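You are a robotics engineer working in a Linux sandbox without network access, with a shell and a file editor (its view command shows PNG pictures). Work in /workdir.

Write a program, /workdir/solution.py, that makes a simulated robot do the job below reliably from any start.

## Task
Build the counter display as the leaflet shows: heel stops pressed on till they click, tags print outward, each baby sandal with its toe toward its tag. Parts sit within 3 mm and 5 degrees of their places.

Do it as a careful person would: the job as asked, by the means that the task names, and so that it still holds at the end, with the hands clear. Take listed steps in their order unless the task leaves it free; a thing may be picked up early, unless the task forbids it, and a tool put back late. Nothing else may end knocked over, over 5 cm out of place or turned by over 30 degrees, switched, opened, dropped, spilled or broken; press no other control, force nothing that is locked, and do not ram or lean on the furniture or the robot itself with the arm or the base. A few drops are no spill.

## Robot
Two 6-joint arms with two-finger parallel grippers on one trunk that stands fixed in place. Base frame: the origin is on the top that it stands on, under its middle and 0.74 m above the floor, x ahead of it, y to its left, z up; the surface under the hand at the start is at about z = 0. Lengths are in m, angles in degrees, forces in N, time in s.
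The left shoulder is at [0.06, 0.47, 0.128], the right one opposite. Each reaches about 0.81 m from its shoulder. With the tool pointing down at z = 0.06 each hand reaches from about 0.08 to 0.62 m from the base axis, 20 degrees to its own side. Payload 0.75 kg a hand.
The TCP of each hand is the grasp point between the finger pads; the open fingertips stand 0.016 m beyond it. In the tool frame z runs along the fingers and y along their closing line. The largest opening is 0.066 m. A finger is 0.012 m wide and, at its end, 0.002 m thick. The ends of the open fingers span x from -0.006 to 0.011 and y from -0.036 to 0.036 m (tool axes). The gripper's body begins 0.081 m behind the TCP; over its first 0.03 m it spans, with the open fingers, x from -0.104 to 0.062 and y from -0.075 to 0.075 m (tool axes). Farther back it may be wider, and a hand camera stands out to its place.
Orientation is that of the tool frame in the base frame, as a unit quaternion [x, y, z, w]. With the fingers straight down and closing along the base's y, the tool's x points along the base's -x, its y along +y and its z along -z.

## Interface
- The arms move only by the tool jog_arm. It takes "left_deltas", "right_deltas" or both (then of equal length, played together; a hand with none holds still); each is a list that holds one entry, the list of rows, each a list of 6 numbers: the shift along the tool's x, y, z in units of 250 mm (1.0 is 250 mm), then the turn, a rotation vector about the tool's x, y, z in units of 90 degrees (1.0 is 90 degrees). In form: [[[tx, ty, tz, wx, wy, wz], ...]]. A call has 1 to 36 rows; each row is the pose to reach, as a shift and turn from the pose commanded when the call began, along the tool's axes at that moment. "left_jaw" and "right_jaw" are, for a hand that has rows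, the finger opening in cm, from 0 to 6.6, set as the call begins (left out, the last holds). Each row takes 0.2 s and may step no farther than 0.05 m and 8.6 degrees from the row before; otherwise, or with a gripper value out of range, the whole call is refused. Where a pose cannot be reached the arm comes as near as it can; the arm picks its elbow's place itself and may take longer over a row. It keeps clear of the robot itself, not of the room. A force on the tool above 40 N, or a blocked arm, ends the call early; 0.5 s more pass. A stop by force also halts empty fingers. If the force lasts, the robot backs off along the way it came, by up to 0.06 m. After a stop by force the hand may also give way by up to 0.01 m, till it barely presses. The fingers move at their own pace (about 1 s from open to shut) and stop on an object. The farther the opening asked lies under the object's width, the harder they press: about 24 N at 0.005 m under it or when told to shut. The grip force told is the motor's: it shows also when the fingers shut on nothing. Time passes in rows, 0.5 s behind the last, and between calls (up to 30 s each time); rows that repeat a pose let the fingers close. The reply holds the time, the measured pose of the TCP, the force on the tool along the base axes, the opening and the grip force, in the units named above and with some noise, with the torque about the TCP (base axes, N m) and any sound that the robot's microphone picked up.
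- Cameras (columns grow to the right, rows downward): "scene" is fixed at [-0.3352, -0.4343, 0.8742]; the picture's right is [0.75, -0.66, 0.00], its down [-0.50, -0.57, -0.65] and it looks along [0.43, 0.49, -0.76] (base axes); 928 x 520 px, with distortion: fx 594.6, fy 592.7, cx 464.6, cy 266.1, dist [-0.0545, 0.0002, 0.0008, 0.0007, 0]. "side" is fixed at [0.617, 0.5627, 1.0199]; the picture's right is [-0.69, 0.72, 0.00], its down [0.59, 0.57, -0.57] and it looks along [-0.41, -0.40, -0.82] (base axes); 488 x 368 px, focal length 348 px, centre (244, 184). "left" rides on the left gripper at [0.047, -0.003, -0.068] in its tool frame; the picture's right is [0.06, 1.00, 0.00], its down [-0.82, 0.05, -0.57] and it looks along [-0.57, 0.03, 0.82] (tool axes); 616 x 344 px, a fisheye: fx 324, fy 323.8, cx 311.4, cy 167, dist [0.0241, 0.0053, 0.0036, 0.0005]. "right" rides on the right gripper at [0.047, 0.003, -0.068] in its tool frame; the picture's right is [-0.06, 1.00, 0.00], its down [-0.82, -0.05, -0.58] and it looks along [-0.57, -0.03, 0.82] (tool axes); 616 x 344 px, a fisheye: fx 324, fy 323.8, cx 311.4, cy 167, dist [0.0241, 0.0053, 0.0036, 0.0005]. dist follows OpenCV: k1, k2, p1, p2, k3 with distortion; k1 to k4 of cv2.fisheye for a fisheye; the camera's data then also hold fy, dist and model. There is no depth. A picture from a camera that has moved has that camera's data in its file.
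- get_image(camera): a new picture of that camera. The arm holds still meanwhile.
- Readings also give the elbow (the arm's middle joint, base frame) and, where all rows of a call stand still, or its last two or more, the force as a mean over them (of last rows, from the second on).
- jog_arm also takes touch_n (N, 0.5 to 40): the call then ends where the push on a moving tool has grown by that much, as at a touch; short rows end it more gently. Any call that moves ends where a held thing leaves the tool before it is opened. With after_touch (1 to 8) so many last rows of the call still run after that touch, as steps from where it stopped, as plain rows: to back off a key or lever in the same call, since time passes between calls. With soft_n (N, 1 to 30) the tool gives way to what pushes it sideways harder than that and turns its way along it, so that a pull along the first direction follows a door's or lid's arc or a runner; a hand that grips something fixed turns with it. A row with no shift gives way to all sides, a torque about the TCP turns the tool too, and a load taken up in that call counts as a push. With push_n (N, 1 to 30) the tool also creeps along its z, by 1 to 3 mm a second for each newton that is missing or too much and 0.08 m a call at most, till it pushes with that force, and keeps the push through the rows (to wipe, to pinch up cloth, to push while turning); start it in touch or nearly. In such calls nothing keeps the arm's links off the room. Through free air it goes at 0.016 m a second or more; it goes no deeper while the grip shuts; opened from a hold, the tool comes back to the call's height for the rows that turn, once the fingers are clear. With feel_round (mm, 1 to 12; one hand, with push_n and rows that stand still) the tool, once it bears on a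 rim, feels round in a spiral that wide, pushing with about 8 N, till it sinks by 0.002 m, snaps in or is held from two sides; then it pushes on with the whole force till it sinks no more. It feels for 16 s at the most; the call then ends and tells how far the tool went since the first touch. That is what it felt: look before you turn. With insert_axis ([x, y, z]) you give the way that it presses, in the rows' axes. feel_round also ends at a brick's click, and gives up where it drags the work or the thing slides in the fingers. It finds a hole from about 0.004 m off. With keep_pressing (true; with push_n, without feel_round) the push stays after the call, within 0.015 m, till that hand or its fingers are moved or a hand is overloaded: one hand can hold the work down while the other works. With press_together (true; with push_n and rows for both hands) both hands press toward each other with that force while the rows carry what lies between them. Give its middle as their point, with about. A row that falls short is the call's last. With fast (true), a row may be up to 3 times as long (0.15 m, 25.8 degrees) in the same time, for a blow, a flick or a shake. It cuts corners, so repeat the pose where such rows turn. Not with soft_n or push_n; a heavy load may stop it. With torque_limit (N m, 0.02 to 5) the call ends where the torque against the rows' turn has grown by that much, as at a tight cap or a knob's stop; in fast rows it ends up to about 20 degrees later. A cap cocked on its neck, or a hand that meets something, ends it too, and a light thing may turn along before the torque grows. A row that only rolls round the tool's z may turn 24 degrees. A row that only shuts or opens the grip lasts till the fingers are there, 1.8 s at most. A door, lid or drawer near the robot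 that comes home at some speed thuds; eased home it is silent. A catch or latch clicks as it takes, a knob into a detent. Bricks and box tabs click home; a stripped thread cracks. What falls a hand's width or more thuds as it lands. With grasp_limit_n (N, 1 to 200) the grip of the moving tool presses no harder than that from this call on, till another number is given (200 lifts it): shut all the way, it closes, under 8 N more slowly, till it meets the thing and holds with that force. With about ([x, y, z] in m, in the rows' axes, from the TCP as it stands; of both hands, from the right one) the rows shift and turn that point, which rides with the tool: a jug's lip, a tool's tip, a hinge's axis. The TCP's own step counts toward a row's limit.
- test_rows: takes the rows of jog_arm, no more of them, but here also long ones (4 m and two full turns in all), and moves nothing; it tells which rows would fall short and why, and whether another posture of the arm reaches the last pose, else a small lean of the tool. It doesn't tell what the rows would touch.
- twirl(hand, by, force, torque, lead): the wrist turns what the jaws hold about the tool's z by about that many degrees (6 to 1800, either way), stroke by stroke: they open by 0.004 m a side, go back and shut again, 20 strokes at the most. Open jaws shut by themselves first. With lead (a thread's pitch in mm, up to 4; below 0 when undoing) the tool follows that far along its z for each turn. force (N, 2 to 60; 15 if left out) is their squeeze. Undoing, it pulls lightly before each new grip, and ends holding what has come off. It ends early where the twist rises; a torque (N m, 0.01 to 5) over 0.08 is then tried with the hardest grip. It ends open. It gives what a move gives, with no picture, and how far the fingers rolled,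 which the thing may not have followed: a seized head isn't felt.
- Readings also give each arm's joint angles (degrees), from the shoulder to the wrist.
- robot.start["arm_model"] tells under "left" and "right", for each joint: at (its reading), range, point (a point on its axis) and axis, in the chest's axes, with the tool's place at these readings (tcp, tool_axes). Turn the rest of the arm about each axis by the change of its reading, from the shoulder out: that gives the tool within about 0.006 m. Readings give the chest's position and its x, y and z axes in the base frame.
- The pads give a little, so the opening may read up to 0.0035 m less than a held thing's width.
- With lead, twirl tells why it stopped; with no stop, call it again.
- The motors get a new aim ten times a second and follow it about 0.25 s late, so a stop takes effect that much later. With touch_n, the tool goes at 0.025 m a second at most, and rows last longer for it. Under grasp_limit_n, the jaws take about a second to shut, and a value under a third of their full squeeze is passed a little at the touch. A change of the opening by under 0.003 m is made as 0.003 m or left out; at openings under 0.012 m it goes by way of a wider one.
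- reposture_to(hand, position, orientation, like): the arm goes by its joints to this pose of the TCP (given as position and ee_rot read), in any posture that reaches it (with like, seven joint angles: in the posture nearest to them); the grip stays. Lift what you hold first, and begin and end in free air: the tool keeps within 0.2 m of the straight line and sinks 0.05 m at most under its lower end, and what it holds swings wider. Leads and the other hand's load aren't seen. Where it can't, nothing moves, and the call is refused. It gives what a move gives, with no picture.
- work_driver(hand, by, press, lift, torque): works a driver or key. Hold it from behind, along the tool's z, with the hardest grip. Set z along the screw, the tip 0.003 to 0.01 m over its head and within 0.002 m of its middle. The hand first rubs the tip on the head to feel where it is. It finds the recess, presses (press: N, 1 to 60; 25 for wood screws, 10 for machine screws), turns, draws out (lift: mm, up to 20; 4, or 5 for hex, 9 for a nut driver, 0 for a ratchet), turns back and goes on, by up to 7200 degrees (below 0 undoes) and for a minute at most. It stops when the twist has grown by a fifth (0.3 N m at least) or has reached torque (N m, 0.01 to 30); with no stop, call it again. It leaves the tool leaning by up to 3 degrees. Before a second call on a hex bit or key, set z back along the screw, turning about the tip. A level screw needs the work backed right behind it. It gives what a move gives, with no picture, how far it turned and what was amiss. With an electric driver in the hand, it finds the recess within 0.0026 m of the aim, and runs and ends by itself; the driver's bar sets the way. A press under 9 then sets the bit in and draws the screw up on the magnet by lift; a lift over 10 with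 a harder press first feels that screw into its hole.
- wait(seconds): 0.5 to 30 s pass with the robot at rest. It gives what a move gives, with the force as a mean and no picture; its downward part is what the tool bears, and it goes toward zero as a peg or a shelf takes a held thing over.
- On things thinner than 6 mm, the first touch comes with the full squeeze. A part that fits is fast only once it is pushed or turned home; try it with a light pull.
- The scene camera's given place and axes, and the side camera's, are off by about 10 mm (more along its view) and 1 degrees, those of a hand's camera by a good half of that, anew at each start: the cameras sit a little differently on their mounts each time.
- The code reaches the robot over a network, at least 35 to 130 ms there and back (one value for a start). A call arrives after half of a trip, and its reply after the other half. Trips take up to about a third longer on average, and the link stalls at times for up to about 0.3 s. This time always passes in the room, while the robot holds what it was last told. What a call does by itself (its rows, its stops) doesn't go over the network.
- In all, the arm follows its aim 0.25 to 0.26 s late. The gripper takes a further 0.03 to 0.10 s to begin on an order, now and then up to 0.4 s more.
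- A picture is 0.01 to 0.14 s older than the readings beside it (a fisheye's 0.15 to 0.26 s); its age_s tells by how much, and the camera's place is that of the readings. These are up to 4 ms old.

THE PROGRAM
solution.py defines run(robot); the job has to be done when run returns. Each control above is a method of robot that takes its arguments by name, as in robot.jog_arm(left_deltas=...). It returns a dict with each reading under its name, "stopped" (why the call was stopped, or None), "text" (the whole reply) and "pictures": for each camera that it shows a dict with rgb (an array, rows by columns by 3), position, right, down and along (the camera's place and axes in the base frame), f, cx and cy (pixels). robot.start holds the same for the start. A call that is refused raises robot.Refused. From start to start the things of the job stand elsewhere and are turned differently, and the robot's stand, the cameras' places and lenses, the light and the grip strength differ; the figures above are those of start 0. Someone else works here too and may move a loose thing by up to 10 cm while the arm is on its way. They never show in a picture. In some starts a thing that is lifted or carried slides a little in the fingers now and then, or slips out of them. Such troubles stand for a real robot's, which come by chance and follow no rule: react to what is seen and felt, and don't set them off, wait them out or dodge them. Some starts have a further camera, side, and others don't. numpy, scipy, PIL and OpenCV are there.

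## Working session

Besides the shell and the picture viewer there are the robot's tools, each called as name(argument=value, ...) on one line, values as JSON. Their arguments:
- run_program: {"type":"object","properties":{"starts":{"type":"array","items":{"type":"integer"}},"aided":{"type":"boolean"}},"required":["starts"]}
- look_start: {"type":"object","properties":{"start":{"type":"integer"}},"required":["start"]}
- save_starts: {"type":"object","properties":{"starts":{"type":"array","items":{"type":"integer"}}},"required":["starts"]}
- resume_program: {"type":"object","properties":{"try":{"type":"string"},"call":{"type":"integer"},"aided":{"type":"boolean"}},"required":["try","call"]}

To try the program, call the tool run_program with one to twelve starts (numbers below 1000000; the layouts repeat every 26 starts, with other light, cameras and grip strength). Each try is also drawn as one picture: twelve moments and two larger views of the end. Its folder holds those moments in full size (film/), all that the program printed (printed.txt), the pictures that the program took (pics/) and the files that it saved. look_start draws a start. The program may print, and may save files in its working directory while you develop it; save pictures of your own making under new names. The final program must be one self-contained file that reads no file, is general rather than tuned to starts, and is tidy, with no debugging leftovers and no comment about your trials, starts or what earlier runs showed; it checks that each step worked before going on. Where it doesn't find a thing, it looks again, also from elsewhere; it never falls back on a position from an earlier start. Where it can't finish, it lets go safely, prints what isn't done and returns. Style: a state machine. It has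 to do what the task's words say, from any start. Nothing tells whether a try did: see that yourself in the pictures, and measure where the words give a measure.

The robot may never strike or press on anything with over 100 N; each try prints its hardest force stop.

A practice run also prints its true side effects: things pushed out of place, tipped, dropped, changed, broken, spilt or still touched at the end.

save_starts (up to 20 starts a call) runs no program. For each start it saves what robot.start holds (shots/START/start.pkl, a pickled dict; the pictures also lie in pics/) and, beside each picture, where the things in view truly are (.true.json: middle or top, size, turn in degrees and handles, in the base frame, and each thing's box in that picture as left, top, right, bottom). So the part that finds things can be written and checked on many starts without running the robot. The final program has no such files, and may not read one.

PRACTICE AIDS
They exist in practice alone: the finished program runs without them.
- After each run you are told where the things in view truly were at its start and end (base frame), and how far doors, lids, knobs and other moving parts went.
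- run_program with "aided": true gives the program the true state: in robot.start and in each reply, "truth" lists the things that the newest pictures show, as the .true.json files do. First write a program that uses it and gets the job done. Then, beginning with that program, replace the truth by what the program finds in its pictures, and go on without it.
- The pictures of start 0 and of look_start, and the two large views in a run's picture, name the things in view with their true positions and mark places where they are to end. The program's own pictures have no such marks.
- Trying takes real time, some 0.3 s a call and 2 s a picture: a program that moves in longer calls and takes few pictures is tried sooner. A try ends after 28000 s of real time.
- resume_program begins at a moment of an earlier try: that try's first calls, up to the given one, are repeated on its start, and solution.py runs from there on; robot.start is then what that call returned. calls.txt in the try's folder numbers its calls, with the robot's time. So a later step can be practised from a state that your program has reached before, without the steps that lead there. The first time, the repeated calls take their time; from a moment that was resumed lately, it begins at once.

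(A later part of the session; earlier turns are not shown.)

```bash
cd /workdir && ls src && wc -l src/*.py
```

```text
a_base.py
b_space.py
c_view.py
d_parts.py
e_arm.py
f_route.py
g_calibration.py
h_room.py
i_finding.py
j_planning.py
z_job.py
   155 src/a_base.py
   132 src/b_space.py
   241 src/c_view.py
   286 src/d_parts.py
   223 src/e_arm.py
   102 src/f_route.py
   155 src/g_calibration.py
   104 src/h_room.py
   184 src/i_finding.py
   220 src/j_planning.py
   611 src/z_job.py
  2413 total
```

```bash
cd /workdir && cat src/z_job.py
```

```text
# ---------------------------------------------------------------- the job

SEEN_BEFORE = spread([4 * MM, 4 * MM, 1.2 * MM], np.array([0.25, 0.25, 4]) * DEG)
IN_DISPLAY = spread([1.5 * MM, 1.5 * MM, 1.2 * MM], np.array([0.15, 0.15, 0.4]) * DEG)
AS_IT_IS = spread(0.2 * MM, 0.2 * DEG)
ENTRY_SHIFTS = 0.9 * MM * np.array([0 * X, 0 * X, 0 * X, X, -X, Y, -Y])
LIGHT_GRIP, FULL_GRIP = 1.0, 200.0
MOST_TROUBLES, MOST_STATES = 16, 700


class Job:
    """The state machine: each state is a method that returns the next one."""

    def __init__(self, robot):
        self.arms = [Arm(robot, name) for name in ("left", "right")]
        self.calibration, self.room, self.steps = Calibration(self.arms), Room(self.arms), leaflet_steps()
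        self.seats = sum(self.steps, [])
        self.things, self.views, self.unconfirmed, self.parked = [], [], [], set()
        self.plate = self.seat = self.move = self.hold = self.goal = self.spot = None
        self.arm, self.is_in_doubt = self.arms[0], False
        self.entries = self.searches = self.troubles = 0

    # ------------------------------------------------------------ what is where

    def other(self, arm):
        return self.arms[arm is self.arms[0]]

    def parking(self, arm):
        return arm.joints(perch(arm, 12 * DEG, 0.28, 0.28))

    def furniture(self):
        return TRUNK + self.room.solids()

    def missing(self):
        kinds = [seat.kind for seat in self.seats]
        for thing in self.things:
            kinds.remove(thing.kind)
        return kinds

    def space(self, arm, without=None):
        """Everything that an arm could run into."""
        other = self.other(arm)
        return space_of([thing for thing in self.things if thing is not without],
                        self.furniture() + link_solids(other.frames(other.q)) + [TABLE]
                        + ([] if self.plate is None else placed(self.plate, PLATE_SOLIDS)))

    def occluders(self, view, *without):
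        return space_of([thing for thing in self.things if thing not in without], view.robot_shape + self.room.leaflet_solids())

    def planner(self, thing, others=None, ahead=()):
        fixed = {arm: self.furniture() + link_solids(self.other(arm).frames(self.parking(self.other(arm)))) for arm in self.arms}
        return Planner(self.arms, thing, [other for other in others or self.things if other is not thing], fixed, self.plate, ahead)

    def put_in_seat(self, thing, seat):
        thing.T, thing.seat, seat.thing = seat.pose(self.plate), seat, thing

    def unseat(self, thing):
        if thing.seat is not None:
            thing.seat.thing, thing.seat = None, None

    # ------------------------------------------------------------ getting about

    def high_router(self, arm):
        """Routes that stay above any part, seen or not."""
        return Router(arm, self.space(arm) + [PARTS_ZONE], arm.opening)

    def go_high(self, arm, q):
        """Takes an empty hand to these joint angles over the top of everything; tells whether there was a way."""
        router, ways = self.high_router(arm), []
        is_high = router.gap(arm.q) > 0.01
        if not is_high:
            ways = Router(arm, self.space(arm), arm.opening).ways_out(arm.q)[1:]
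            ways.sort(key=lambda way: (-min(router.gap(way[-1]), 0.025), len(way)))
        for way in ways[:2] + [[arm.q]]:
            rest = router.route(way[-1], q)
            if rest is not None:
                self.parked.discard(arm)
                self.arm = arm
                arm.follow(way[1:] + rest, FULL_OPENING if is_high else None)
                return True
        return False

    def park(self, arm):
        if arm not in self.parked and not self.go_high(arm, self.parking(arm)):
            raise Hitch(f"the {arm.name} arm finds no way to its parking place")
        self.parked.add(arm)

    def go_to(self, arm, T, opening, shunned=()):
        """Takes an empty hand to a pose among the parts, with the other arm out of the way."""
        self.park(self.other(arm))
        self.parked.discard(arm)
        self.arm, q = arm, arm.joints(T)
        for more in (shunned, ()) if q is not None else ():
            path = Router(arm, self.space(arm) + more, max(arm.opening, opening)).route(arm.q, q)
            if path is not None:
                return arm.follow(path, opening)
        raise Hitch(f"the {arm.name} arm finds no way there")

    def carry_route(self, start, place, hold):
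        """The joint waypoints that take the part of the present move to just over a berth, or None."""
        arm, thing = place.arm, self.move.thing
        q = arm.joints(shifted(place.part @ inverse(hold), Z * place.rise))
        router = Router(arm, self.space(arm, thing), place.grip.width, apply(hold, part_skin(thing.kind)))
        return None if q is None else router.route(start, q)

    # ------------------------------------------------------------ looking

    def look(self, arm):
        view, other = arm.look(), self.other(arm)
        view.robot_shape = TRUNK + link_solids(other.frames(other.q)) + link_solids(arm.frames(arm.q))[:2]
        note_view(view)  # dev
        return view

    def sight_plate(self, arm):
        view = self.look(arm)
        self.views.append(view)
        if sum(s.arm is arm and not s.of_plate for s in self.calibration.sightings) < 3:
            self.calibration.see_fingers(view)
        seen = self.calibration.see_plate(view, Space(view.robot_shape))
        self.plate = self.calibration.plate
        return seen

    def lookout(self, arm, options, centre, radius):
        """Goes to the option that best shows what is still unseen within a circle; tells whether one was worth it."""
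        spots, worth = self.room.wanted(self.plate)
        worth = worth * np.where(spots[:, 1] * arm.chain.side < 0.1, 1.0, 0.2) * (norm(spots - centre) < radius)
        router, hiding = self.high_router(arm), space_of([thing for thing in self.things if thing.seat], TRUNK + self.room.leaflet_solids())
        gains = [(worth @ shown(arm, q, spots, hiding)) / (1 + 0.15 * abs(q - arm.q).max()) for q in options]
        for k in np.argsort(gains)[::-1]:
            if gains[k] > 12 and router.gap(options[k]) > 0.025 and self.go_high(arm, options[k]):
                del options[k]
                return True
        return False

    def confirm(self, thing, view, prior=SEEN_BEFORE):
        """Corrects a part's pose by a close view; tells whether the part is there."""
        occluders = self.occluders(view, thing) + placed(self.plate, PLATE_SOLIDS[:1])
        fit = best_fit(view, thing.kind.outline, [thing.T], prior, 16, occluders, thing.kind.roughness)
        note_fit("confirm", view, thing.kind.outline, fit, thing.T)  # dev
        painted, in_view = paint_share(thing.kind, fit.T, [view], occluders)
        there = support(fit) > 0.85 * thing.kind.least_support and (painted > thing.kind.least_paint / 2 or in_view == 0)
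        if there:
            thing.T = fit.T
        return there

    def is_holding(self):
        return self.hold is not None and self.arm.opening > self.move.pick.grip.width - 0.007

    def see_hold(self, view):
        """Measures how the part lies in the fingers; tells how well the picture bears that out."""
        thing, kind = self.move.thing, self.move.thing.kind
        if not self.is_holding():
            raise Trouble(f"the {kind.name} has left the fingers")
        prior = spread(np.array([3, 0.4, 3]) * MM, np.array([0.5, 10 if kind.swings else 4, 0.5]) * DEG, view.tool[:3, :3])
        outline = partial(in_frame, kind.held_outline, self.hold)
        fit = best_fit(view, outline, [view.tool], prior, 24, roughness=kind.roughness)
        if support(fit) < 0.75:
            starts = [view.tool @ pose((x * 0.004, 0, z * 0.004), rot_y(a * 7 * DEG)) for x, z, a in np.r_[np.eye(3), -np.eye(3)]]
            starts += [view.tool @ pose(self.hold[:3, 2] * lift, rot_y(swing)) for swing in kind.swings for lift in (0.002, 0.005)]
            fit = best_fit(view, outline, [view.tool] + starts, prior, 24, roughness=kind.roughness)
        unchanged = fit_outline([view], outline, view.tool, AS_IT_IS, (2,), roughness=kind.roughness, lenient=True)
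        is_credible = (is_within(fit.T, view.tool, 1.2 * MM, 1.5 * DEG) or is_clearly_better(fit, unchanged)
                       or (self.entries > 0 and fit.matched > unchanged.matched + 1))
        note_fit("hold %s %.0f" % ("+" if is_credible else "-", unchanged.matched), view, outline, fit, view.tool, True)  # dev
        if support(fit) > 0.35 and is_credible:
            self.hold = inverse(view.tool) @ fit.T @ self.hold
        thing.T = view.tool @ self.hold
        return support(fit)

    def see_seat(self, view, seat):
        """Where a seat is, as this view shows it."""
        outline, T, base = plate_outline, self.plate, None
        if seat.base is not None:
            outline, T, base = SHELF.outline_with_pin if seat.kind is STOP else SHELF.outline, seat.base.pose(self.plate), seat.base.thing
        fit = best_fit(view, outline, [T], IN_DISPLAY, 12, self.occluders(view, base))
        note_fit("seat", view, outline, fit, T)  # dev
        if fit.expected > 30 and support(fit) < 0.3:
            raise Trouble(f"the place for the {seat.name} does not look as it should")
        if fit.matched > 10 and support(fit) > 0.45:
            seat.seen_off[view.arm] = fit.T @ inverse(T)
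        return seat.seen_off.get(view.arm, pose()) @ T @ seat.place

    def verify(self, seat, view):
        """Checks in a view that a part sits in its seat; a part that lies off it is to be placed again."""
        thing, T = seat.thing, self.see_seat(view, seat)
        kind, occluders = thing.kind, self.occluders(view, thing) + placed(self.plate, PLATE_SOLIDS[:1])
        fit = best_fit(view, kind.outline, [T @ slip for slip in kind.slips], kind.just_placed, 12, occluders, kind.roughness)
        note_fit("verify " + kind.name, view, kind.outline, fit, T)  # dev
        painted, in_view = paint_share(kind, fit.T, [view], occluders)
        if in_view > 0.4 and painted < kind.least_paint / 3 and support(fit) < 0.4:
            raise Trouble(f"the {seat.name} is not there")
        if fit.matched > 12 and merit(kind, fit) > 0:
            thing.T = fit.T
            thing.weigh_mark(view, occluders)
            if thing.sits_well(T):
                self.put_in_seat(thing, seat)
            else:
                print(f"The {seat.name} sits badly and is placed again.")
                self.unseat(thing)

    # ------------------------------------------------------------ states: getting to know the table

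    def calibrate(self):
        for arm in self.arms:
            self.park(self.other(arm))
            for bearing, radius, z, tilt in ((62, 0.36, 0.3, 0), (64, 0.48, 0.28, -10), (45, 0.36, 0.3, 0), (75, 0.4, 0.3, 0)):
                q = arm.joints(perch(arm, bearing * DEG, radius, z, tilt * DEG))
                if q is not None and self.go_high(arm, q) and self.sight_plate(arm):
                    break
            else:
                raise Trouble("the plate is not in sight")
            for q in in_order(arm.aim, self.calibration.best_viewpoints(arm, self.high_router(arm), 6)):
                if self.go_high(arm, q):
                    self.sight_plate(arm)
            self.room.redraw(self.views)
            options = lookouts(arm)
            for _ in range(10):
                self.room.find_leaflet(self.plate)
                if not self.lookout(arm, options, np.zeros(3), np.inf):
                    break
                self.sight_plate(arm)
                self.room.add(self.views[-1])
        return self.take_stock

    def take_stock(self):
        self.room.redraw(self.views)
        self.room.find_leaflet(self.plate)
        fixed = TRUNK + self.room.leaflet_solids() + placed(self.plate, PLATE_SOLIDS[:1])
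        self.things += find_parts(self.views, self.missing(), self.things, fixed)
        note("stock", "missing", [k.name for k in self.missing()], "plate", show(self.plate), len(self.views))  # dev
        return self.choose

    def search(self):
        """Looks over the table afresh, in ever wider circles round the trouble spot, until every part is accounted for.

        As long as no part gets placed, each search takes more pictures than the last before it trusts them."""
        self.views, self.is_in_doubt, self.searches = [], False, self.searches + 1
        self.room.covered[:] = 0
        for radius in (0.15, 0.35, np.inf):
            for arm in sorted(self.arms, key=lambda arm: norm(arm.chain.shoulder - self.spot)):
                options, before = lookouts(arm), len(self.views)
                self.park(self.other(arm))
                while len(self.views) < before + 8 and self.lookout(arm, options, self.spot, radius):
                    self.views.append(self.look(arm))
                    self.room.add(self.views[-1])
                if len(self.views) > max(before, 7 * (self.searches - 1)) and self.review():
                    return self.choose
        if len(self.views) <= 7 * (self.searches - 1):
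            self.review()
        return self.choose

    def review(self):
        """Brings the plate and the parts up to date by the newest views; tells whether all parts are known."""
        self.follow_plate()
        if self.room.leaflet is None:
            self.room.find_leaflet(self.plate)
        fixed = TRUNK + self.room.leaflet_solids() + placed(self.plate, PLATE_SOLIDS[:1])
        for thing in list(self.things):
            if not is_still_there(thing, self.views, space_of([other for other in self.things if other is not thing], fixed)):
                note("gone", thing.kind.name, show(thing.T))  # dev
                self.unseat(thing)
                self.things.remove(thing)
        for seat in self.seats:
            if seat.thing is None and seat.kind in self.missing() and norm((seat.pose(self.plate)[:3, 3] - self.spot)[:2]) < 0.06:
                self.find_at_seat(seat, space_of(self.things, fixed))
        shelves = [thing.solids()[0] for thing in self.things if thing.kind is SHELF]
        for ground in [TABLE] + placed(self.plate, PLATE_SOLIDS[:1]) + shelves:
            if self.missing() and (ground is TABLE or len(self.views) > 2):
                found = find_parts(self.views, self.missing(), self.things, fixed, ground, fallen=True)
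                note("found", [(t.kind.name, show(t.T)) for t in found])  # dev
                self.things += found
        return not self.missing()

    def find_at_seat(self, seat, occluders):
        """Takes note of a part that has fallen into its seat or onto it, so that it is placed afresh."""
        thing = find_near(self.views, seat.kind, seat.pose(self.plate), occluders)
        note("at seat", seat.name, thing and show(thing.T))  # dev
        if thing is not None:
            self.things.append(thing)
            for view in self.views:
                thing.weigh_mark(view, occluders + view.robot_shape)
< truncated lines 282-331 >
...est.cost > RELAY_COST + 2 else ():
                best = plan(planner, seat, np.inf if best is None else best.cost) or best
        return best

    def early_move(self, seat):
        """A move that fetches a part for a later seat from where the display would wall it in, or None."""
        step = next(k for k, step in enumerate(self.steps) if seat in step)
        earlier = sum(self.steps[:step], [])
        ahead = [Thing(other.kind, other.pose(self.plate)) for other in earlier if other.thing is None]
        staying = [thing for thing in self.things if thing.seat or all(thing.kind is not other.kind for other in earlier)]
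        for thing in self.loose(seat.kind):
            if not thing.is_judged and norm(thing.middle() - self.plate[:3, 3]) < 0.33:
                thing.is_judged = True
                later = min((berth.cost for berth in self.planner(thing, staying + ahead).best_berths(1)), default=np.inf)
                move = later > 5 and self.planner(thing, ahead=ahead).relay(seat, later + RELAY_COST)
                if move:
                    return move
        return None

    def study(self):
        """Takes a closer look at a part whose front and back are still in doubt."""
        thing, options = self.move.thing, []
        thing.studies, self.spot = thing.studies + 1, thing.middle()
        random = np.random.default_rng(thing.studies)
        for arm in self.arms:
            router = Router(arm, self.planner(thing).spaces(arm, thing.T)[1] + thing.solids(), FULL_OPENING)
            for yaw, tilt, distance in random.uniform((-np.pi, -0.6, 0.17), (np.pi, 0.6, 0.32), (200, 3)):
                R = rot_z(yaw) @ rot_y(tilt) @ DOWN
                T = pose(self.spot - R @ apply(arm.mount, Z * distance), R)
                if arm.strain(T) < 3 and router.gap(arm.solve(T)) > ROUTE_MARGIN:
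                    view = arm.preview(arm.solve(T))
                    clarity = thing.kind.mark(view, thing.T, self.occluders(view, thing))[1]
                    options += [(clarity - 0.1 * arm.strain(T), arm, T)] * bool(clarity > 0.5)
        note("STUDY", thing.kind.name, thing.evidence, len(options))  # dev
        if options:
            _, arm, T = max(options, key=lambda option: option[0])
            self.go_to(arm, T, FULL_OPENING)
            view = self.look(arm)
            if self.confirm(thing, view):
                thing.weigh_mark(view, self.occluders(view, thing))
        return self.choose

    def approach(self):
        note_move(self.move, self.seat)  # dev
        thing, pick = self.move.thing, self.move.pick
        was, self.spot = thing.T, thing.middle()
        leeway = cylinder(0.16, 0, apply(was, part_skin(thing.kind))[:, 2].max(), *self.spot[:2])
        above = shifted(pick.part @ pick.grip.T, Z * pick.rise)
        self.park(self.other(pick.arm))
        if not self.carry_route(pick.arm.solve(above), self.move.place, inverse(pick.grip.T)):
            raise Hitch(f"there would be no way to carry the {thing.kind.name}")
        self.go_to(pick.arm, above, pick.opening, [leeway])
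        view = self.look(pick.arm)
        found_again = any(kind is thing.kind and norm(place - self.spot) < 0.004 for kind, place in self.unconfirmed)
        prior = SEEN_BEFORE if is_upright(was) and was[2, 3] < PLATE_TOP + 0.01 else thing.kind.just_placed if thing.placings else DROPPED
        if not self.confirm(thing, view, prior) and not found_again:
            self.things.remove(thing)
            self.unconfirmed.append((thing.kind, self.spot))
            raise Trouble(f"the {thing.kind.name} is not where it was")
        if thing.weigh_mark(view, self.occluders(view, thing)) or not is_within(thing.T, was, 0.006, 6 * DEG):
            return self.choose
        self.move = self.move._replace(pick=pick._replace(part=thing.T @ inverse(was) @ pick.part))
        return self.grasp

    def grasp(self):
        thing, pick = self.move.thing, self.move.pick
        arm, T = pick.arm, pick.part @ pick.grip.T
        thing.failed_grips.append(pick.grip.T)
        for height in sorted({pick.rise - HOVER + 0.012, pick.rise - HOVER + 0.003, 0.006, 0.0}, reverse=True):
            arm.glide(shifted(T, Z * height))
            note("  down %.0f" % (height / MM), difference(arm.tool(), shifted(T, Z * height))[:3] / MM, arm.bearing)  # dev
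            if arm.bearing > 14 and arm.tool()[2, 3] > T[2, 3] + 0.004:
                raise Trouble(f"the fingers met something on their way down to the {thing.kind.name}")
        arm.set_jaw(0, grasp_limit_n=FULL_GRIP)
        note("  grip", arm.opening, arm.squeeze, difference(arm.tool(), T)[:3] / MM)  # dev
        if abs(arm.opening - pick.grip.width) > 0.007:
            raise Trouble(f"the fingers missed the {thing.kind.name}")
        ideal = inverse(pick.grip.T)
        self.hold = nudged(ideal, difference(inverse(arm.tool()) @ pick.part, ideal) * [1, 0, 1, 0, 1, 0])
        arm.glide(shifted(T, Z * pick.rise), touching=True)
        return self.carry

    def held(self):
        """The berth in which the part is now in the hand."""
        pick = self.move.pick
        return pick._replace(grip=pick.grip._replace(T=inverse(self.hold)))

    def moves_on(self):
        """Where the part in the fingers may go, the best first: on its way, aside, or back to where it lay."""
        move, held, planner = self.move, self.held(), self.planner(self.move.thing)
        if move.place is not None:
            if not is_within(held.grip.T, move.place.grip.T, 0.004, 5 * DEG):
                yield planner.onward(held, self.seat, move.seat is None)
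            yield move
        yield planner.onward(held, self.seat, True)
        yield move._replace(place=held, seat=None)

    def carry(self):
        """Takes the part to just over its place, by the way that it really lies in the fingers."""
        thing, arm = self.move.thing, self.arm
        if arm.squeeze < 10:
            arm.set_jaw(0, grasp_limit_n=FULL_GRIP)
        self.see_hold(self.look(arm))
        for self.move in filter(None, self.moves_on()):
            path = self.carry_route(arm.q, self.move.place, self.hold)
            if path:
                break
        else:
            raise Hitch(f"there is no way to carry the {thing.kind.name}")
        self.move = self.move._replace(place=self.move.place._replace(grip=self.held().grip))
        note_move(self.move, self.seat)  # dev
        arm.follow(path, stride=0.03)
        if thing.kind is STOP and self.move.seat is not None:
            arm.set_jaw(0, grasp_limit_n=LIGHT_GRIP)
        return self.hover

    def hover(self):
        """Takes a last look at the part in the fingers and at its place below."""
        view = self.look(self.arm)
        self.see_hold(view)
        if not is_within(inverse(self.hold), self.move.place.grip.T, 0.004, 5 * DEG):
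            return self.carry
        self.goal = self.move.place.part
        self.spot = self.goal[:3, 3]
        if self.move.seat is not None:
            self.goal = self.see_seat(view, self.seat) @ inverse(self.seat.pose(self.plate)) @ self.goal
        return self.set_down

    def set_down(self):
        """Lowers the part onto its place. A heel stop is held so lightly that it gives way before the shelf does."""
        kind, arm, seated = self.move.thing.kind, self.arm, self.move.seat is not None
        T, engage, level = self.goal @ inverse(self.hold), kind.engage * seated, self.goal[2, 3]
        arm.line_up(shifted(T, Z * engage + ENTRY_SHIFTS[self.entries] * bool(engage)), self.hold[:3, 3], 0.5 * MM if seated else 3 * MM)
        arm.sink(self.hold[:3, 3], level + (engage - 0.0045 if engage else MM))
        if engage and kind is not STOP and (arm.tool() @ self.hold)[2, 3] < level + engage - 0.0025:
            arm.glide(shifted(T, -Z * 0.002), 0.004, touching=True)
        if not seated or self.has_arrived(kind):
            return self.let_go
        self.entries += 1
        if self.entries == len(ENTRY_SHIFTS):
            raise Trouble(f"the {self.seat.name} does not go in")
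        arm.glide(shifted(T, Z * self.move.place.rise), touching=True)
        return self.hover

    def has_arrived(self, kind):
        """Whether the part in the fingers has found its seat; the demands ease with each try."""
        is_plain = kind is not STOP or self.see_hold(self.look(self.arm)) > 0.57 - 0.04 * self.entries
        miss = difference(self.arm.tool() @ self.hold, self.goal)
        note("  set", miss / np.repeat([MM, DEG], 3), self.arm.reply[self.arm.name + "_force"], self.arm.squeeze)  # dev
        if kind is STOP:
            return is_plain and miss[2] < 0.0065 and norm(miss[:2]) < 0.003 and norm(miss[3:5]) < 10 * DEG
        return miss[2] < 0.0035 if kind.engage else norm(miss[:2]) < (1.2 + 0.3 * self.entries) * MM

    def let_go(self):
        thing, arm, place = self.move.thing, self.arm, self.move.place
        arm.set_jaw(place.opening, grasp_limit_n=FULL_GRIP)
        thing.T, thing.studies, self.hold, self.searches = self.goal, 0, None, 0
        if self.move.seat is not None or not is_within(self.goal, self.move.pick.part, 0.02, 20 * DEG):
            thing.failed_grips = []
        if self.move.seat is not None:
            self.put_in_seat(thing, self.seat)
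            thing.placings += 1
        arm.rise(self.planner(thing).clearance(place.grip, self.goal))
        return self.check

    def check(self):
        thing, view = self.move.thing, self.look(self.arm)
        if thing.seat is not None:
            self.verify(thing.seat, view)
        elif not self.confirm(thing, view):
            raise Trouble(f"the {thing.kind.name} did not stay where it was put")
        return self.choose

    def press_home(self):
        """Presses a heel stop until it clicks, rocking the hand's weight from the shelf over onto the stop."""
        shelf, stop = self.seat.base.pose(self.plate), self.seat.thing
        self.spot, options = stop.middle(), []
        for arm, (T, tip, cost) in itertools.product(self.arms, straddles()):
            tools = np.array([shelf @ T, shifted(shelf @ T, Z * (HOVER + 0.012))])
            cost += arm.strain(tools).max() + (arm is not self.arm)
            if cost < np.inf:
                room = Router(arm, self.planner(stop).spaces(arm, shelf)[1], FULL_OPENING).body_gaps(arm.solve(tools[0]), 0.03).min()
                options += [(cost + 4 * ramp(room, 0.025, 0.0) ** 2, arm, T, tip)] * bool(room > 0.005)
        if not options:
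            raise Hitch(f"neither hand reaches the {self.seat.name}")
        _, arm, T, tip = min(options, key=lambda option: option[0])
        note("PRESS", arm.name, show(T), _)  # dev
        self.go_to(arm, shifted(shelf @ T, Z * HOVER), FULL_OPENING)
        T = self.see_seat(self.look(arm), self.seat) @ inverse(self.seat.place) @ T
        clicks = arm.clicks
        arm.line_up(T, tip, MM)
        arm.sink(tip, apply(T, tip)[2] - MM)
        for _ in range(8):
            if arm.clicks == clicks and arm.bearing < 33:
                arm.bear_down(tip, 5.0, shelf[:3, 1] * 0.25 * DEG)
                note("  press", difference(arm.tool(), T) / np.repeat([MM, DEG], 3), arm.reply[arm.name + "_force"], arm.reply[arm.name + "_torque"], arm.opening)  # dev
        stop.has_clicked = arm.clicks > clicks
        arm.rise(HOVER + 0.01)
        view = self.look(arm)
        self.verify(self.seat, view)
        self.verify(self.seat.base, view)
        if not stop.has_clicked:
            raise Trouble(f"the {self.seat.name} did not click")
        return self.choose

    # ------------------------------------------------------------ states: trouble and the end

    def meet(self, trouble):
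        """Takes note of what went wrong and gives the state that deals with it."""
        print(f"Trouble: {trouble}.")
        self.troubles += 1
        self.is_in_doubt |= not isinstance(trouble, Hitch)
        if isinstance(trouble, Hitch) and self.move is not None:
            self.move.thing.failed_grips.append(self.move.pick.grip.T)
        return self.recover if self.troubles <= MOST_TROUBLES else self.give_up

    def recover(self):
        """Frees the hand and has it put aside what it holds."""
        arm = self.arm
        if not self.is_holding():
            if self.hold is not None:
                self.spot, self.is_in_doubt = arm.tool()[:3, 3] * [1, 1, 0], True
                self.things.remove(self.move.thing)
            self.hold = None
            arm.set_jaw(max(arm.opening, self.move.pick.opening if self.move else 0.0), grasp_limit_n=FULL_GRIP)
        if arm.tool()[2, 3] < 0.22:
            arm.rise(0.04)
        arm.reset_aim()
        if self.hold is not None:
            self.move, self.entries = self.move._replace(place=None), 0
            return self.carry
        return self.choose if self.things else self.calibrate

    def inspect(self):
        """Looks the finished display over from above."""
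        self.views, self.spot = [], self.plate[:3, 3]
        spots = np.array([seat.thing.middle() for seat in self.seats[-6:]])
        for arm in (self.arm, self.other(self.arm)):
            self.park(self.other(arm))
            options = sorted(lookouts(arm), key=lambda q: norm(arm.camera(q)[:3, 3] - spots.mean(0)) - shown(arm, q, spots, Space(TRUNK)).sum())
            if any(self.high_router(arm).gap(q) > 0.025 and self.go_high(arm, q) for q in options):
                self.views.append(self.look(arm))
        if not self.review():
            raise Trouble("a part has left its place")
        return self.finish

    def finish(self):
        for arm in self.arms:
            self.park(arm)
        return None

    def give_up(self):
        """Lowers what the hand still holds until something bears it, lets go and clears the hands."""
        if self.is_holding():
            load = apply(self.hold, part_skin(self.move.thing.kind))
            for _ in range(40):
                if self.arm.bearing < 12 and apply(self.arm.tool(), load)[:, 2].min() > 2 * MM:
                    self.arm.glide(shifted(self.arm.tool(), -Z * 0.007), touching=True)
            self.arm.set_jaw(self.move.pick.opening, grasp_limit_n=FULL_GRIP)
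            self.hold = None
            self.arm.rise(0.06)
        return self.finish

    def report(self):
        undone = [seat.name for seat in self.seats if not seat.is_done()]
        print("Not done: " + "; ".join(undone) + "." if undone else "The display is built.")


def run(robot):
    job = Job(robot)
    state = job.calibrate
    state = job.choose if RESUME else state  # dev
    for _ in range(MOST_STATES):
        try:
            state = state()
        except Exception as trouble:
            note("TROUBLE", trouble if isinstance(trouble, Trouble) else traceback.format_exc())  # dev
            state = job.meet(trouble)
        if state is None or job.troubles > MOST_TROUBLES + 3:
            break
    job.report()
```

```bash
cd /workdir && sed -n 278,335p src/z_job.py && cat src/e_arm.py
```

```text
        if thing is not None:
            self.things.append(thing)
            for view in self.views:
                thing.weigh_mark(view, occluders + view.robot_shape)

    def follow_plate(self):
        """Takes the display along if the views show that its plate has been moved."""
        for view in best_views(self.views, self.plate[:3, 3], Space(TRUNK), 1):
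            occluders = self.occluders(view)
            fit = best_fit(view, plate_outline, [self.plate], SEEN_BEFORE, 12, occluders)
            if support(fit) < 0.5:
                fit = best_fit(view, plate_outline, [self.plate] + plate_guesses(view)[:8], SEEN_BEFORE, 20, Space(view.robot_shape))
            note_fit("plate", view, plate_outline, fit, self.plate)  # dev
            if fit.matched > 50 and support(fit) > 0.5 and not is_within(fit.T, self.plate, 2.5 * MM, DEG):
                self.plate = pose(fit.T[:3, 3] * [1, 1, 0], rot_z(heading(fit.T)))
                for seat in self.seats:
                    if seat.thing is not None:
                        seat.thing.T = seat.pose(self.plate)

    # ------------------------------------------------------------ states: moving one part

    def choose(self):
        checkpoint(self)  # dev
        self.move, self.entries = None, 0
        if self.troubles >= MOST_TROUBLES:
            return self.finish
        if self.is_in_doubt:
            return self.search
        step = next((step for step in self.steps if not all(seat.is_done() for seat in step)), None)
        if step is None:
            return self.inspect
        for self.seat in step:
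            if self.seat.thing is not None and not self.seat.is_done():
                return self.press_home
        for self.seat in self.seats[self.seats.index(step[-1]) + 1:]:
            self.move = self.early_move(self.seat)
            if self.move is not None:
                return self.approach
        for self.seat in (seat for seat in step if seat.thing is None):
            self.move = self.best_move(self.seat)
            if self.move is not None:
                return self.study if self.move.thing.needs_study() else self.approach
        self.spot = self.plate[:3, 3]
        for thing in self.loose(self.seat.kind):
            self.things.remove(thing)
        raise Trouble(f"no {self.seat.kind.family} can be found and gripped")

    def loose(self, kind):
        return [thing for thing in self.things if thing.kind is kind and thing.seat is None]

    def best_move(self, seat):
        planners, best = [self.planner(thing) for thing in self.loose(seat.kind)], None
        for plan in (Planner.direct, Planner.relay):
            for planner in planners if plan is Planner.direct or best is None or best.cost > RELAY_COST + 2 else ():
                best = plan(planner, seat, np.inf if best is None else best.cost) or best
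        return best

    def early_move(self, seat):
# ---------------------------------------------------------------- arms

FRICTION_BAND = np.array([0.12, 0.25, 0.35, 0.2, 0.25, 0.2]) * DEG
GIVE = np.array([0.2, 0.19, 0.24, 0.7, 0.7, 0.7]) * DEG  # how far each joint yields to one newton metre
STEADY_LEAD = np.array([0.5, 0.5, 0.5, 0.9, 0.5, 0.9])  # the share of each joint's usual lead that just holds it still
SHOULDER = np.eye(6)[1]
# Expected size of an arm's faults: joint zeros, camera place and turn, shoulder place and turn, tool place.
FAULT_SIZE = np.r_[np.array([1.5, 1, 1, 3, 2, 3]) * DEG, [7 * MM] * 3, [0.6 * DEG] * 3,
                   [0.7 * MM] * 3, np.array([0.5, 0.5, 0.05]) * DEG, [0.5 * MM] * 3]


class Trouble(Exception):
    """A step did not go as planned."""


class Hitch(Trouble):
    """A step could not be taken, and nothing was disturbed."""


class Arm:
    """One arm. Joint angles are the ones that its motors read; poses are calibrated."""

    def __init__(self, robot, name):
        self.robot, self.name = robot, name
        side = 1 if name == "right" else -1
        self.chain = Chain(side)
        self.nominal_mount = pose((0.0469, side * 0.0028, -0.068), rot_z(-side * 176.55 * DEG) @ rot_y(35.08 * DEG) @ rot_z(-90 * DEG))
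        self.calibrate(np.zeros(len(FAULT_SIZE)))
        self.play, self.sag, self.clicks = np.zeros(6), np.zeros(6), 0
        self.take(robot.start)
        self.aim = self.q
        self.first_picture = robot.start["pictures"][name]
        self.table_colour = table_colour(self.preview(self.q))

    def calibrate(self, fault):
        shoulder = pose(self.chain.shoulder)
        self.fault, self.zeros, self.tip = fault, fault[:6], pose(fault[18:])
        self.mount = nudged(self.nominal_mount, fault[6:12])
        self.stand = nudged(shoulder, fault[12:18]) @ inverse(shoulder)

    def frames(self, q):
        upper, fore, tool = self.chain.frames(q + self.zeros)
        return self.stand @ upper, self.stand @ fore, self.stand @ tool @ self.tip

    def tool(self, q=None):
        return self.frames(self.q if q is None else q)[2]

    def camera(self, q):
        return self.tool(q) @ self.mount

    def slopes(self, function):
        """How each fault nudges the pose that the function returns."""
        fault, T, columns = self.fault, function(), []
        for step in 1e-5 * np.eye(len(fault)):
            self.calibrate(fault + step)
            columns.append(difference(function(), T) / 1e-5)
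        self.calibrate(fault)
        return np.array(columns).T

    def solve(self, T):
        return self.chain.solve(inverse(self.stand) @ T @ inverse(self.tip)) - self.zeros

    def joints(self, T, excess=0.0):
        """The joint readings that put the tool at this pose, or None."""
        q = self.solve(T)
        return q if np.all((q > JOINT_LOW - excess) & (q < JOINT_HIGH + excess)) else None

    def strain(self, T):
        """How awkward each of the tool poses is for the arm; infinite where it is out of reach."""
        q = self.solve(T)
        spare = np.minimum(q - JOINT_LOW, JOINT_HIGH - q) / DEG
        cost = ((ramp(spare, 15, 0) ** 2).sum(-1) + 4 * ramp(spare[..., 2], 30, 0) ** 2
                + (q[..., 3] / (50 * DEG)) ** 2 + (q[..., 5] / (200 * DEG)) ** 2)
        return np.where(spare.min(-1) > 4, cost, np.inf)

    def friction(self, q=None):
        """How far the aim of each joint must lead to move it; the shoulder's share grows with its load."""
        _, fore, tool = self.chain.frames(self.q if q is None else q)
        return FRICTION_BAND + SHOULDER * 1.4 * DEG * norm(((fore + tool)[:3, 3] / 2 - self.chain.shoulder)[:2])

    def take(self, reply):
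        """Takes over the readings; the rounded joint angles and tool pose refine each other."""
        self.reply, self.opening = reply, reply[self.name + "_gripper_width"]
        self.bearing, self.squeeze = reply[self.name + "_force"][2], reply[self.name + "_finger_force"]
        self.clicks += any(text.startswith("heard") and ("snap" in text or "click" in text) for text in reply["text"].splitlines())
        q = np.delete(reply[self.name + "_joint angles"], 2) * DEG
        read = pose(reply[self.name + "_position"], Rotation.from_quat(reply[self.name + "_ee_rot"]).as_matrix())
        J, weight = self.chain.jacobian(q), spread(0.1 * MM, 0.05 * DEG)
        self.q = q + np.linalg.solve(J.T @ weight @ J + spread(0.03 * DEG, 0.03 * DEG), J.T @ weight @ difference(read, self.chain.tool(q)))

    def rows(self, aims):
        back = inverse(self.chain.tool(self.aim))
        steps = [back @ self.chain.tool(q) for q in aims]
        return [[[float(v) for v in np.r_[T[:3, 3] / 0.25, rotvec(T[:3, :3]) / (np.pi / 2)]] for T in steps]]

    def send(self, aims, jaw=None, **options):
        """Runs one call through these joint aims."""
        order = {self.name + "_deltas": self.rows(aims), **options}
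        if jaw is not None:
            order[self.name + "_jaw"] = float(np.clip(jaw, 0, FULL_OPENING) * 100)
        was, steps = self.q, np.diff([self.aim] + list(aims), axis=0)
        self.take(self.robot.jog_arm(**order))
        if self.reply["stopped"] or "out of reach" in self.reply["text"]:
            self.aim, self.play = self.q, np.zeros(6)
            if "out of reach" in self.reply["text"]:
                raise Hitch(f"the {self.name} arm cannot go that way")
            raise Trouble(f"the {self.name} arm was stopped: {self.reply['stopped']}")
        band = self.friction()
        for step in np.where(abs(steps).sum(0) > 4 * band, steps, (steps.sum(0) - self.q + was) / len(steps)):
            self.play = np.clip(self.play + step / band, -1, 1)
        self.aim = aims[-1]

    def divide(self, a, b, stride):
        """Joint aims from a to b that move the tool by no more than the stride each."""
        n = max(1, int(np.ceil(abs(b - a).max() / (stride * 200 * DEG))))
        while True:
            aims = line(a, b, n + 1)
            tools = [self.chain.tool(q) for q in aims]
            steps = np.array([difference(A, B) for A, B in zip(tools[1:], tools)])
            if norm(steps[:, :3]).max() <= stride and norm(steps[:, 3:]).max() <= stride * 180 * DEG:
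                return list(aims[1:])
            n += 1 + n // 8

    def follow(self, path, jaw=None, stride=0.044):
        """Goes through the joint waypoints and comes to rest. A rising shoulder has both weight and friction against it."""
        aims = [self.aim]
        for a, b in zip([self.aim + SHOULDER * (self.q - self.aim)] + path, path):
            for q in (a, b):
                aims += self.divide(aims[-1], q - 2 * (b[1] < a[1]) * SHOULDER * self.friction(q), stride)
        aims = aims[1:] + aims[-1:] * 2
        for part in np.array_split(aims, 1 + len(aims) // 30):
            self.send(list(part), jaw)

    def glide(self, T, step=0.015, touching=False):
        """Moves the tool straight to a pose, aiming beyond it by the friction and by the sag last seen in free air."""
        start = self.tool()
        way = difference(T, start)
        count = int(max(norm(way[:3]) / step, norm(way[3:]) / (5 * DEG))) + 1
        path = [self.joints(nudged(start, way * share), 2.5 * DEG) for share in np.arange(1, count + 1) / count]
        if any(q is None for q in path):
            raise Hitch(f"the {self.name} arm cannot reach that far")
        if not touching:
            self.sag = self.aim - self.q - self.play * self.friction()
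        moves = abs(path[-1] - self.q) > 0.5 * FRICTION_BAND.min()
        play = np.where(moves, 0.25 * self.play + 0.75 * np.sign(path[-1] - self.q), self.play)
        aims = [q + self.sag + play * self.friction() for q in path]
        self.send(self.divide(self.aim, aims[0], 0.04) + aims[1:] + aims[-1:] * 2)

    def rise(self, height):
        """Lifts the tool straight off what it touches, by as much of this height as it reaches."""
        for T in (shifted(self.tool(), Z * h) for h in np.linspace(height, 0, 8, endpoint=False)):
            if self.joints(T) is not None:
                return self.glide(T, touching=True)

    def line_up(self, T, point, tolerance):
        """Brings the tool to where a dip of the shoulder alone takes a point of it to its place under the pose T.

        The joints stick and slip, so each try ends a little off; the shoulder moves the hand almost straight down.
        In the end the other joints' aims are eased back, so that none is left on the verge of slipping."""
        goal, target = self.joints(T), apply(T, point)
        if goal is None:
            raise Hitch(f"the {self.name} arm cannot reach that far")
        arc = (apply(self.tool(goal + 0.01 * SHOULDER), point) - target) / 0.01
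        leads, is_eased = [], False
        for height in (0.026, 0.01):
            self.glide(self.tool(goal + SHOULDER * height / arc[2]))
            leads.append(self.aim - self.q)
        for k in range(12):
            miss = apply(self.tool(self.q + SHOULDER * (goal - self.q)), point) - target
            note("   miss", (miss - arc * miss[2] / arc[2])[:2] / MM, "h %.1f" % ((apply(self.tool(), point) - target)[2] / MM), (self.q - goal) / DEG * 10)  # dev
            is_near = norm(miss - arc * miss[2] / arc[2]) < tolerance * (1 + k / 8 + 0.4 * is_eased)
            if is_near and is_eased:
                break
            is_eased = is_near or k == 11
            if is_eased:
                self.send([np.where(SHOULDER, self.aim, self.q + STEADY_LEAD * np.mean(leads, 0))] * 2)
                self.play *= SHOULDER
            else:
                self.glide(self.tool(goal + SHOULDER * min(self.q[1] - goal[1], 0.004 / arc[2])))
                leads.append(self.aim - self.q)

    def sink(self, point, level):
        """Dips by the shoulder until a point of the tool is at this height or something bears it."""
        free = np.clip(self.bearing, 2, 8)
        for _ in range(5):
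            left = apply(self.tool(), point)[2] - level
            if left < 0 or self.bearing > free + 5:
                break
            turn = max(left + MM, 2.5 * MM) / -self.chain.jacobian(self.q)[2, 1] + (1 - self.play[1]) * self.friction()[1]
            self.send([self.aim + SHOULDER * turn * share for share in (0.4, 0.7, 1.0, 1.0, 1.0)])
            self.play[1] = 1.0
            note("   sink %.1f -> %.1f" % (left / MM, (apply(self.tool(), point)[2] - level) / MM), self.reply[self.name + "_force"])  # dev

    def bear_down(self, point, force, turn):
        """Adds about this force, straight down, to what a point of the tool presses with, and turns the tool a little."""
        J, lever = self.chain.jacobian(self.q), self.tool()[:3, :3] @ point
        torques = J.T @ np.r_[-Z, np.cross(Z, lever)] * force
        self.send([self.aim + GIVE * torques + np.linalg.solve(J, np.r_[0, 0, 0, turn])] * 4)

    def set_jaw(self, opening, **options):
        self.send([self.aim] * 3, opening, **options)

    def reset_aim(self):
        """Makes the present pose the commanded one, which a stopped call leaves unknown."""
        self.aim, self.play = self.q, np.zeros(6)
        T = self.chain.tool(self.aim)
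        self.take(self.robot.reposture_to(hand=self.name, position=T[:3, 3].tolist(), like=list(self.reply[self.name + "_joint angles"]),
                                          orientation=Rotation.from_matrix(T[:3, :3]).as_quat().tolist()))

    def preview(self, q):
        """The geometry of a view from these joint angles."""
        return View(self.first_picture, self, q)

    def look(self):
        """Takes a picture once the arm stands still."""
        for _ in range(4):
            was = self.q
            self.take(self.robot.wait(seconds=0.5))
            if abs(self.q - was).max() < 0.1 * DEG:
                break
        return View(self.robot.get_image(camera=self.name)["pictures"][self.name], self, self.q)
```

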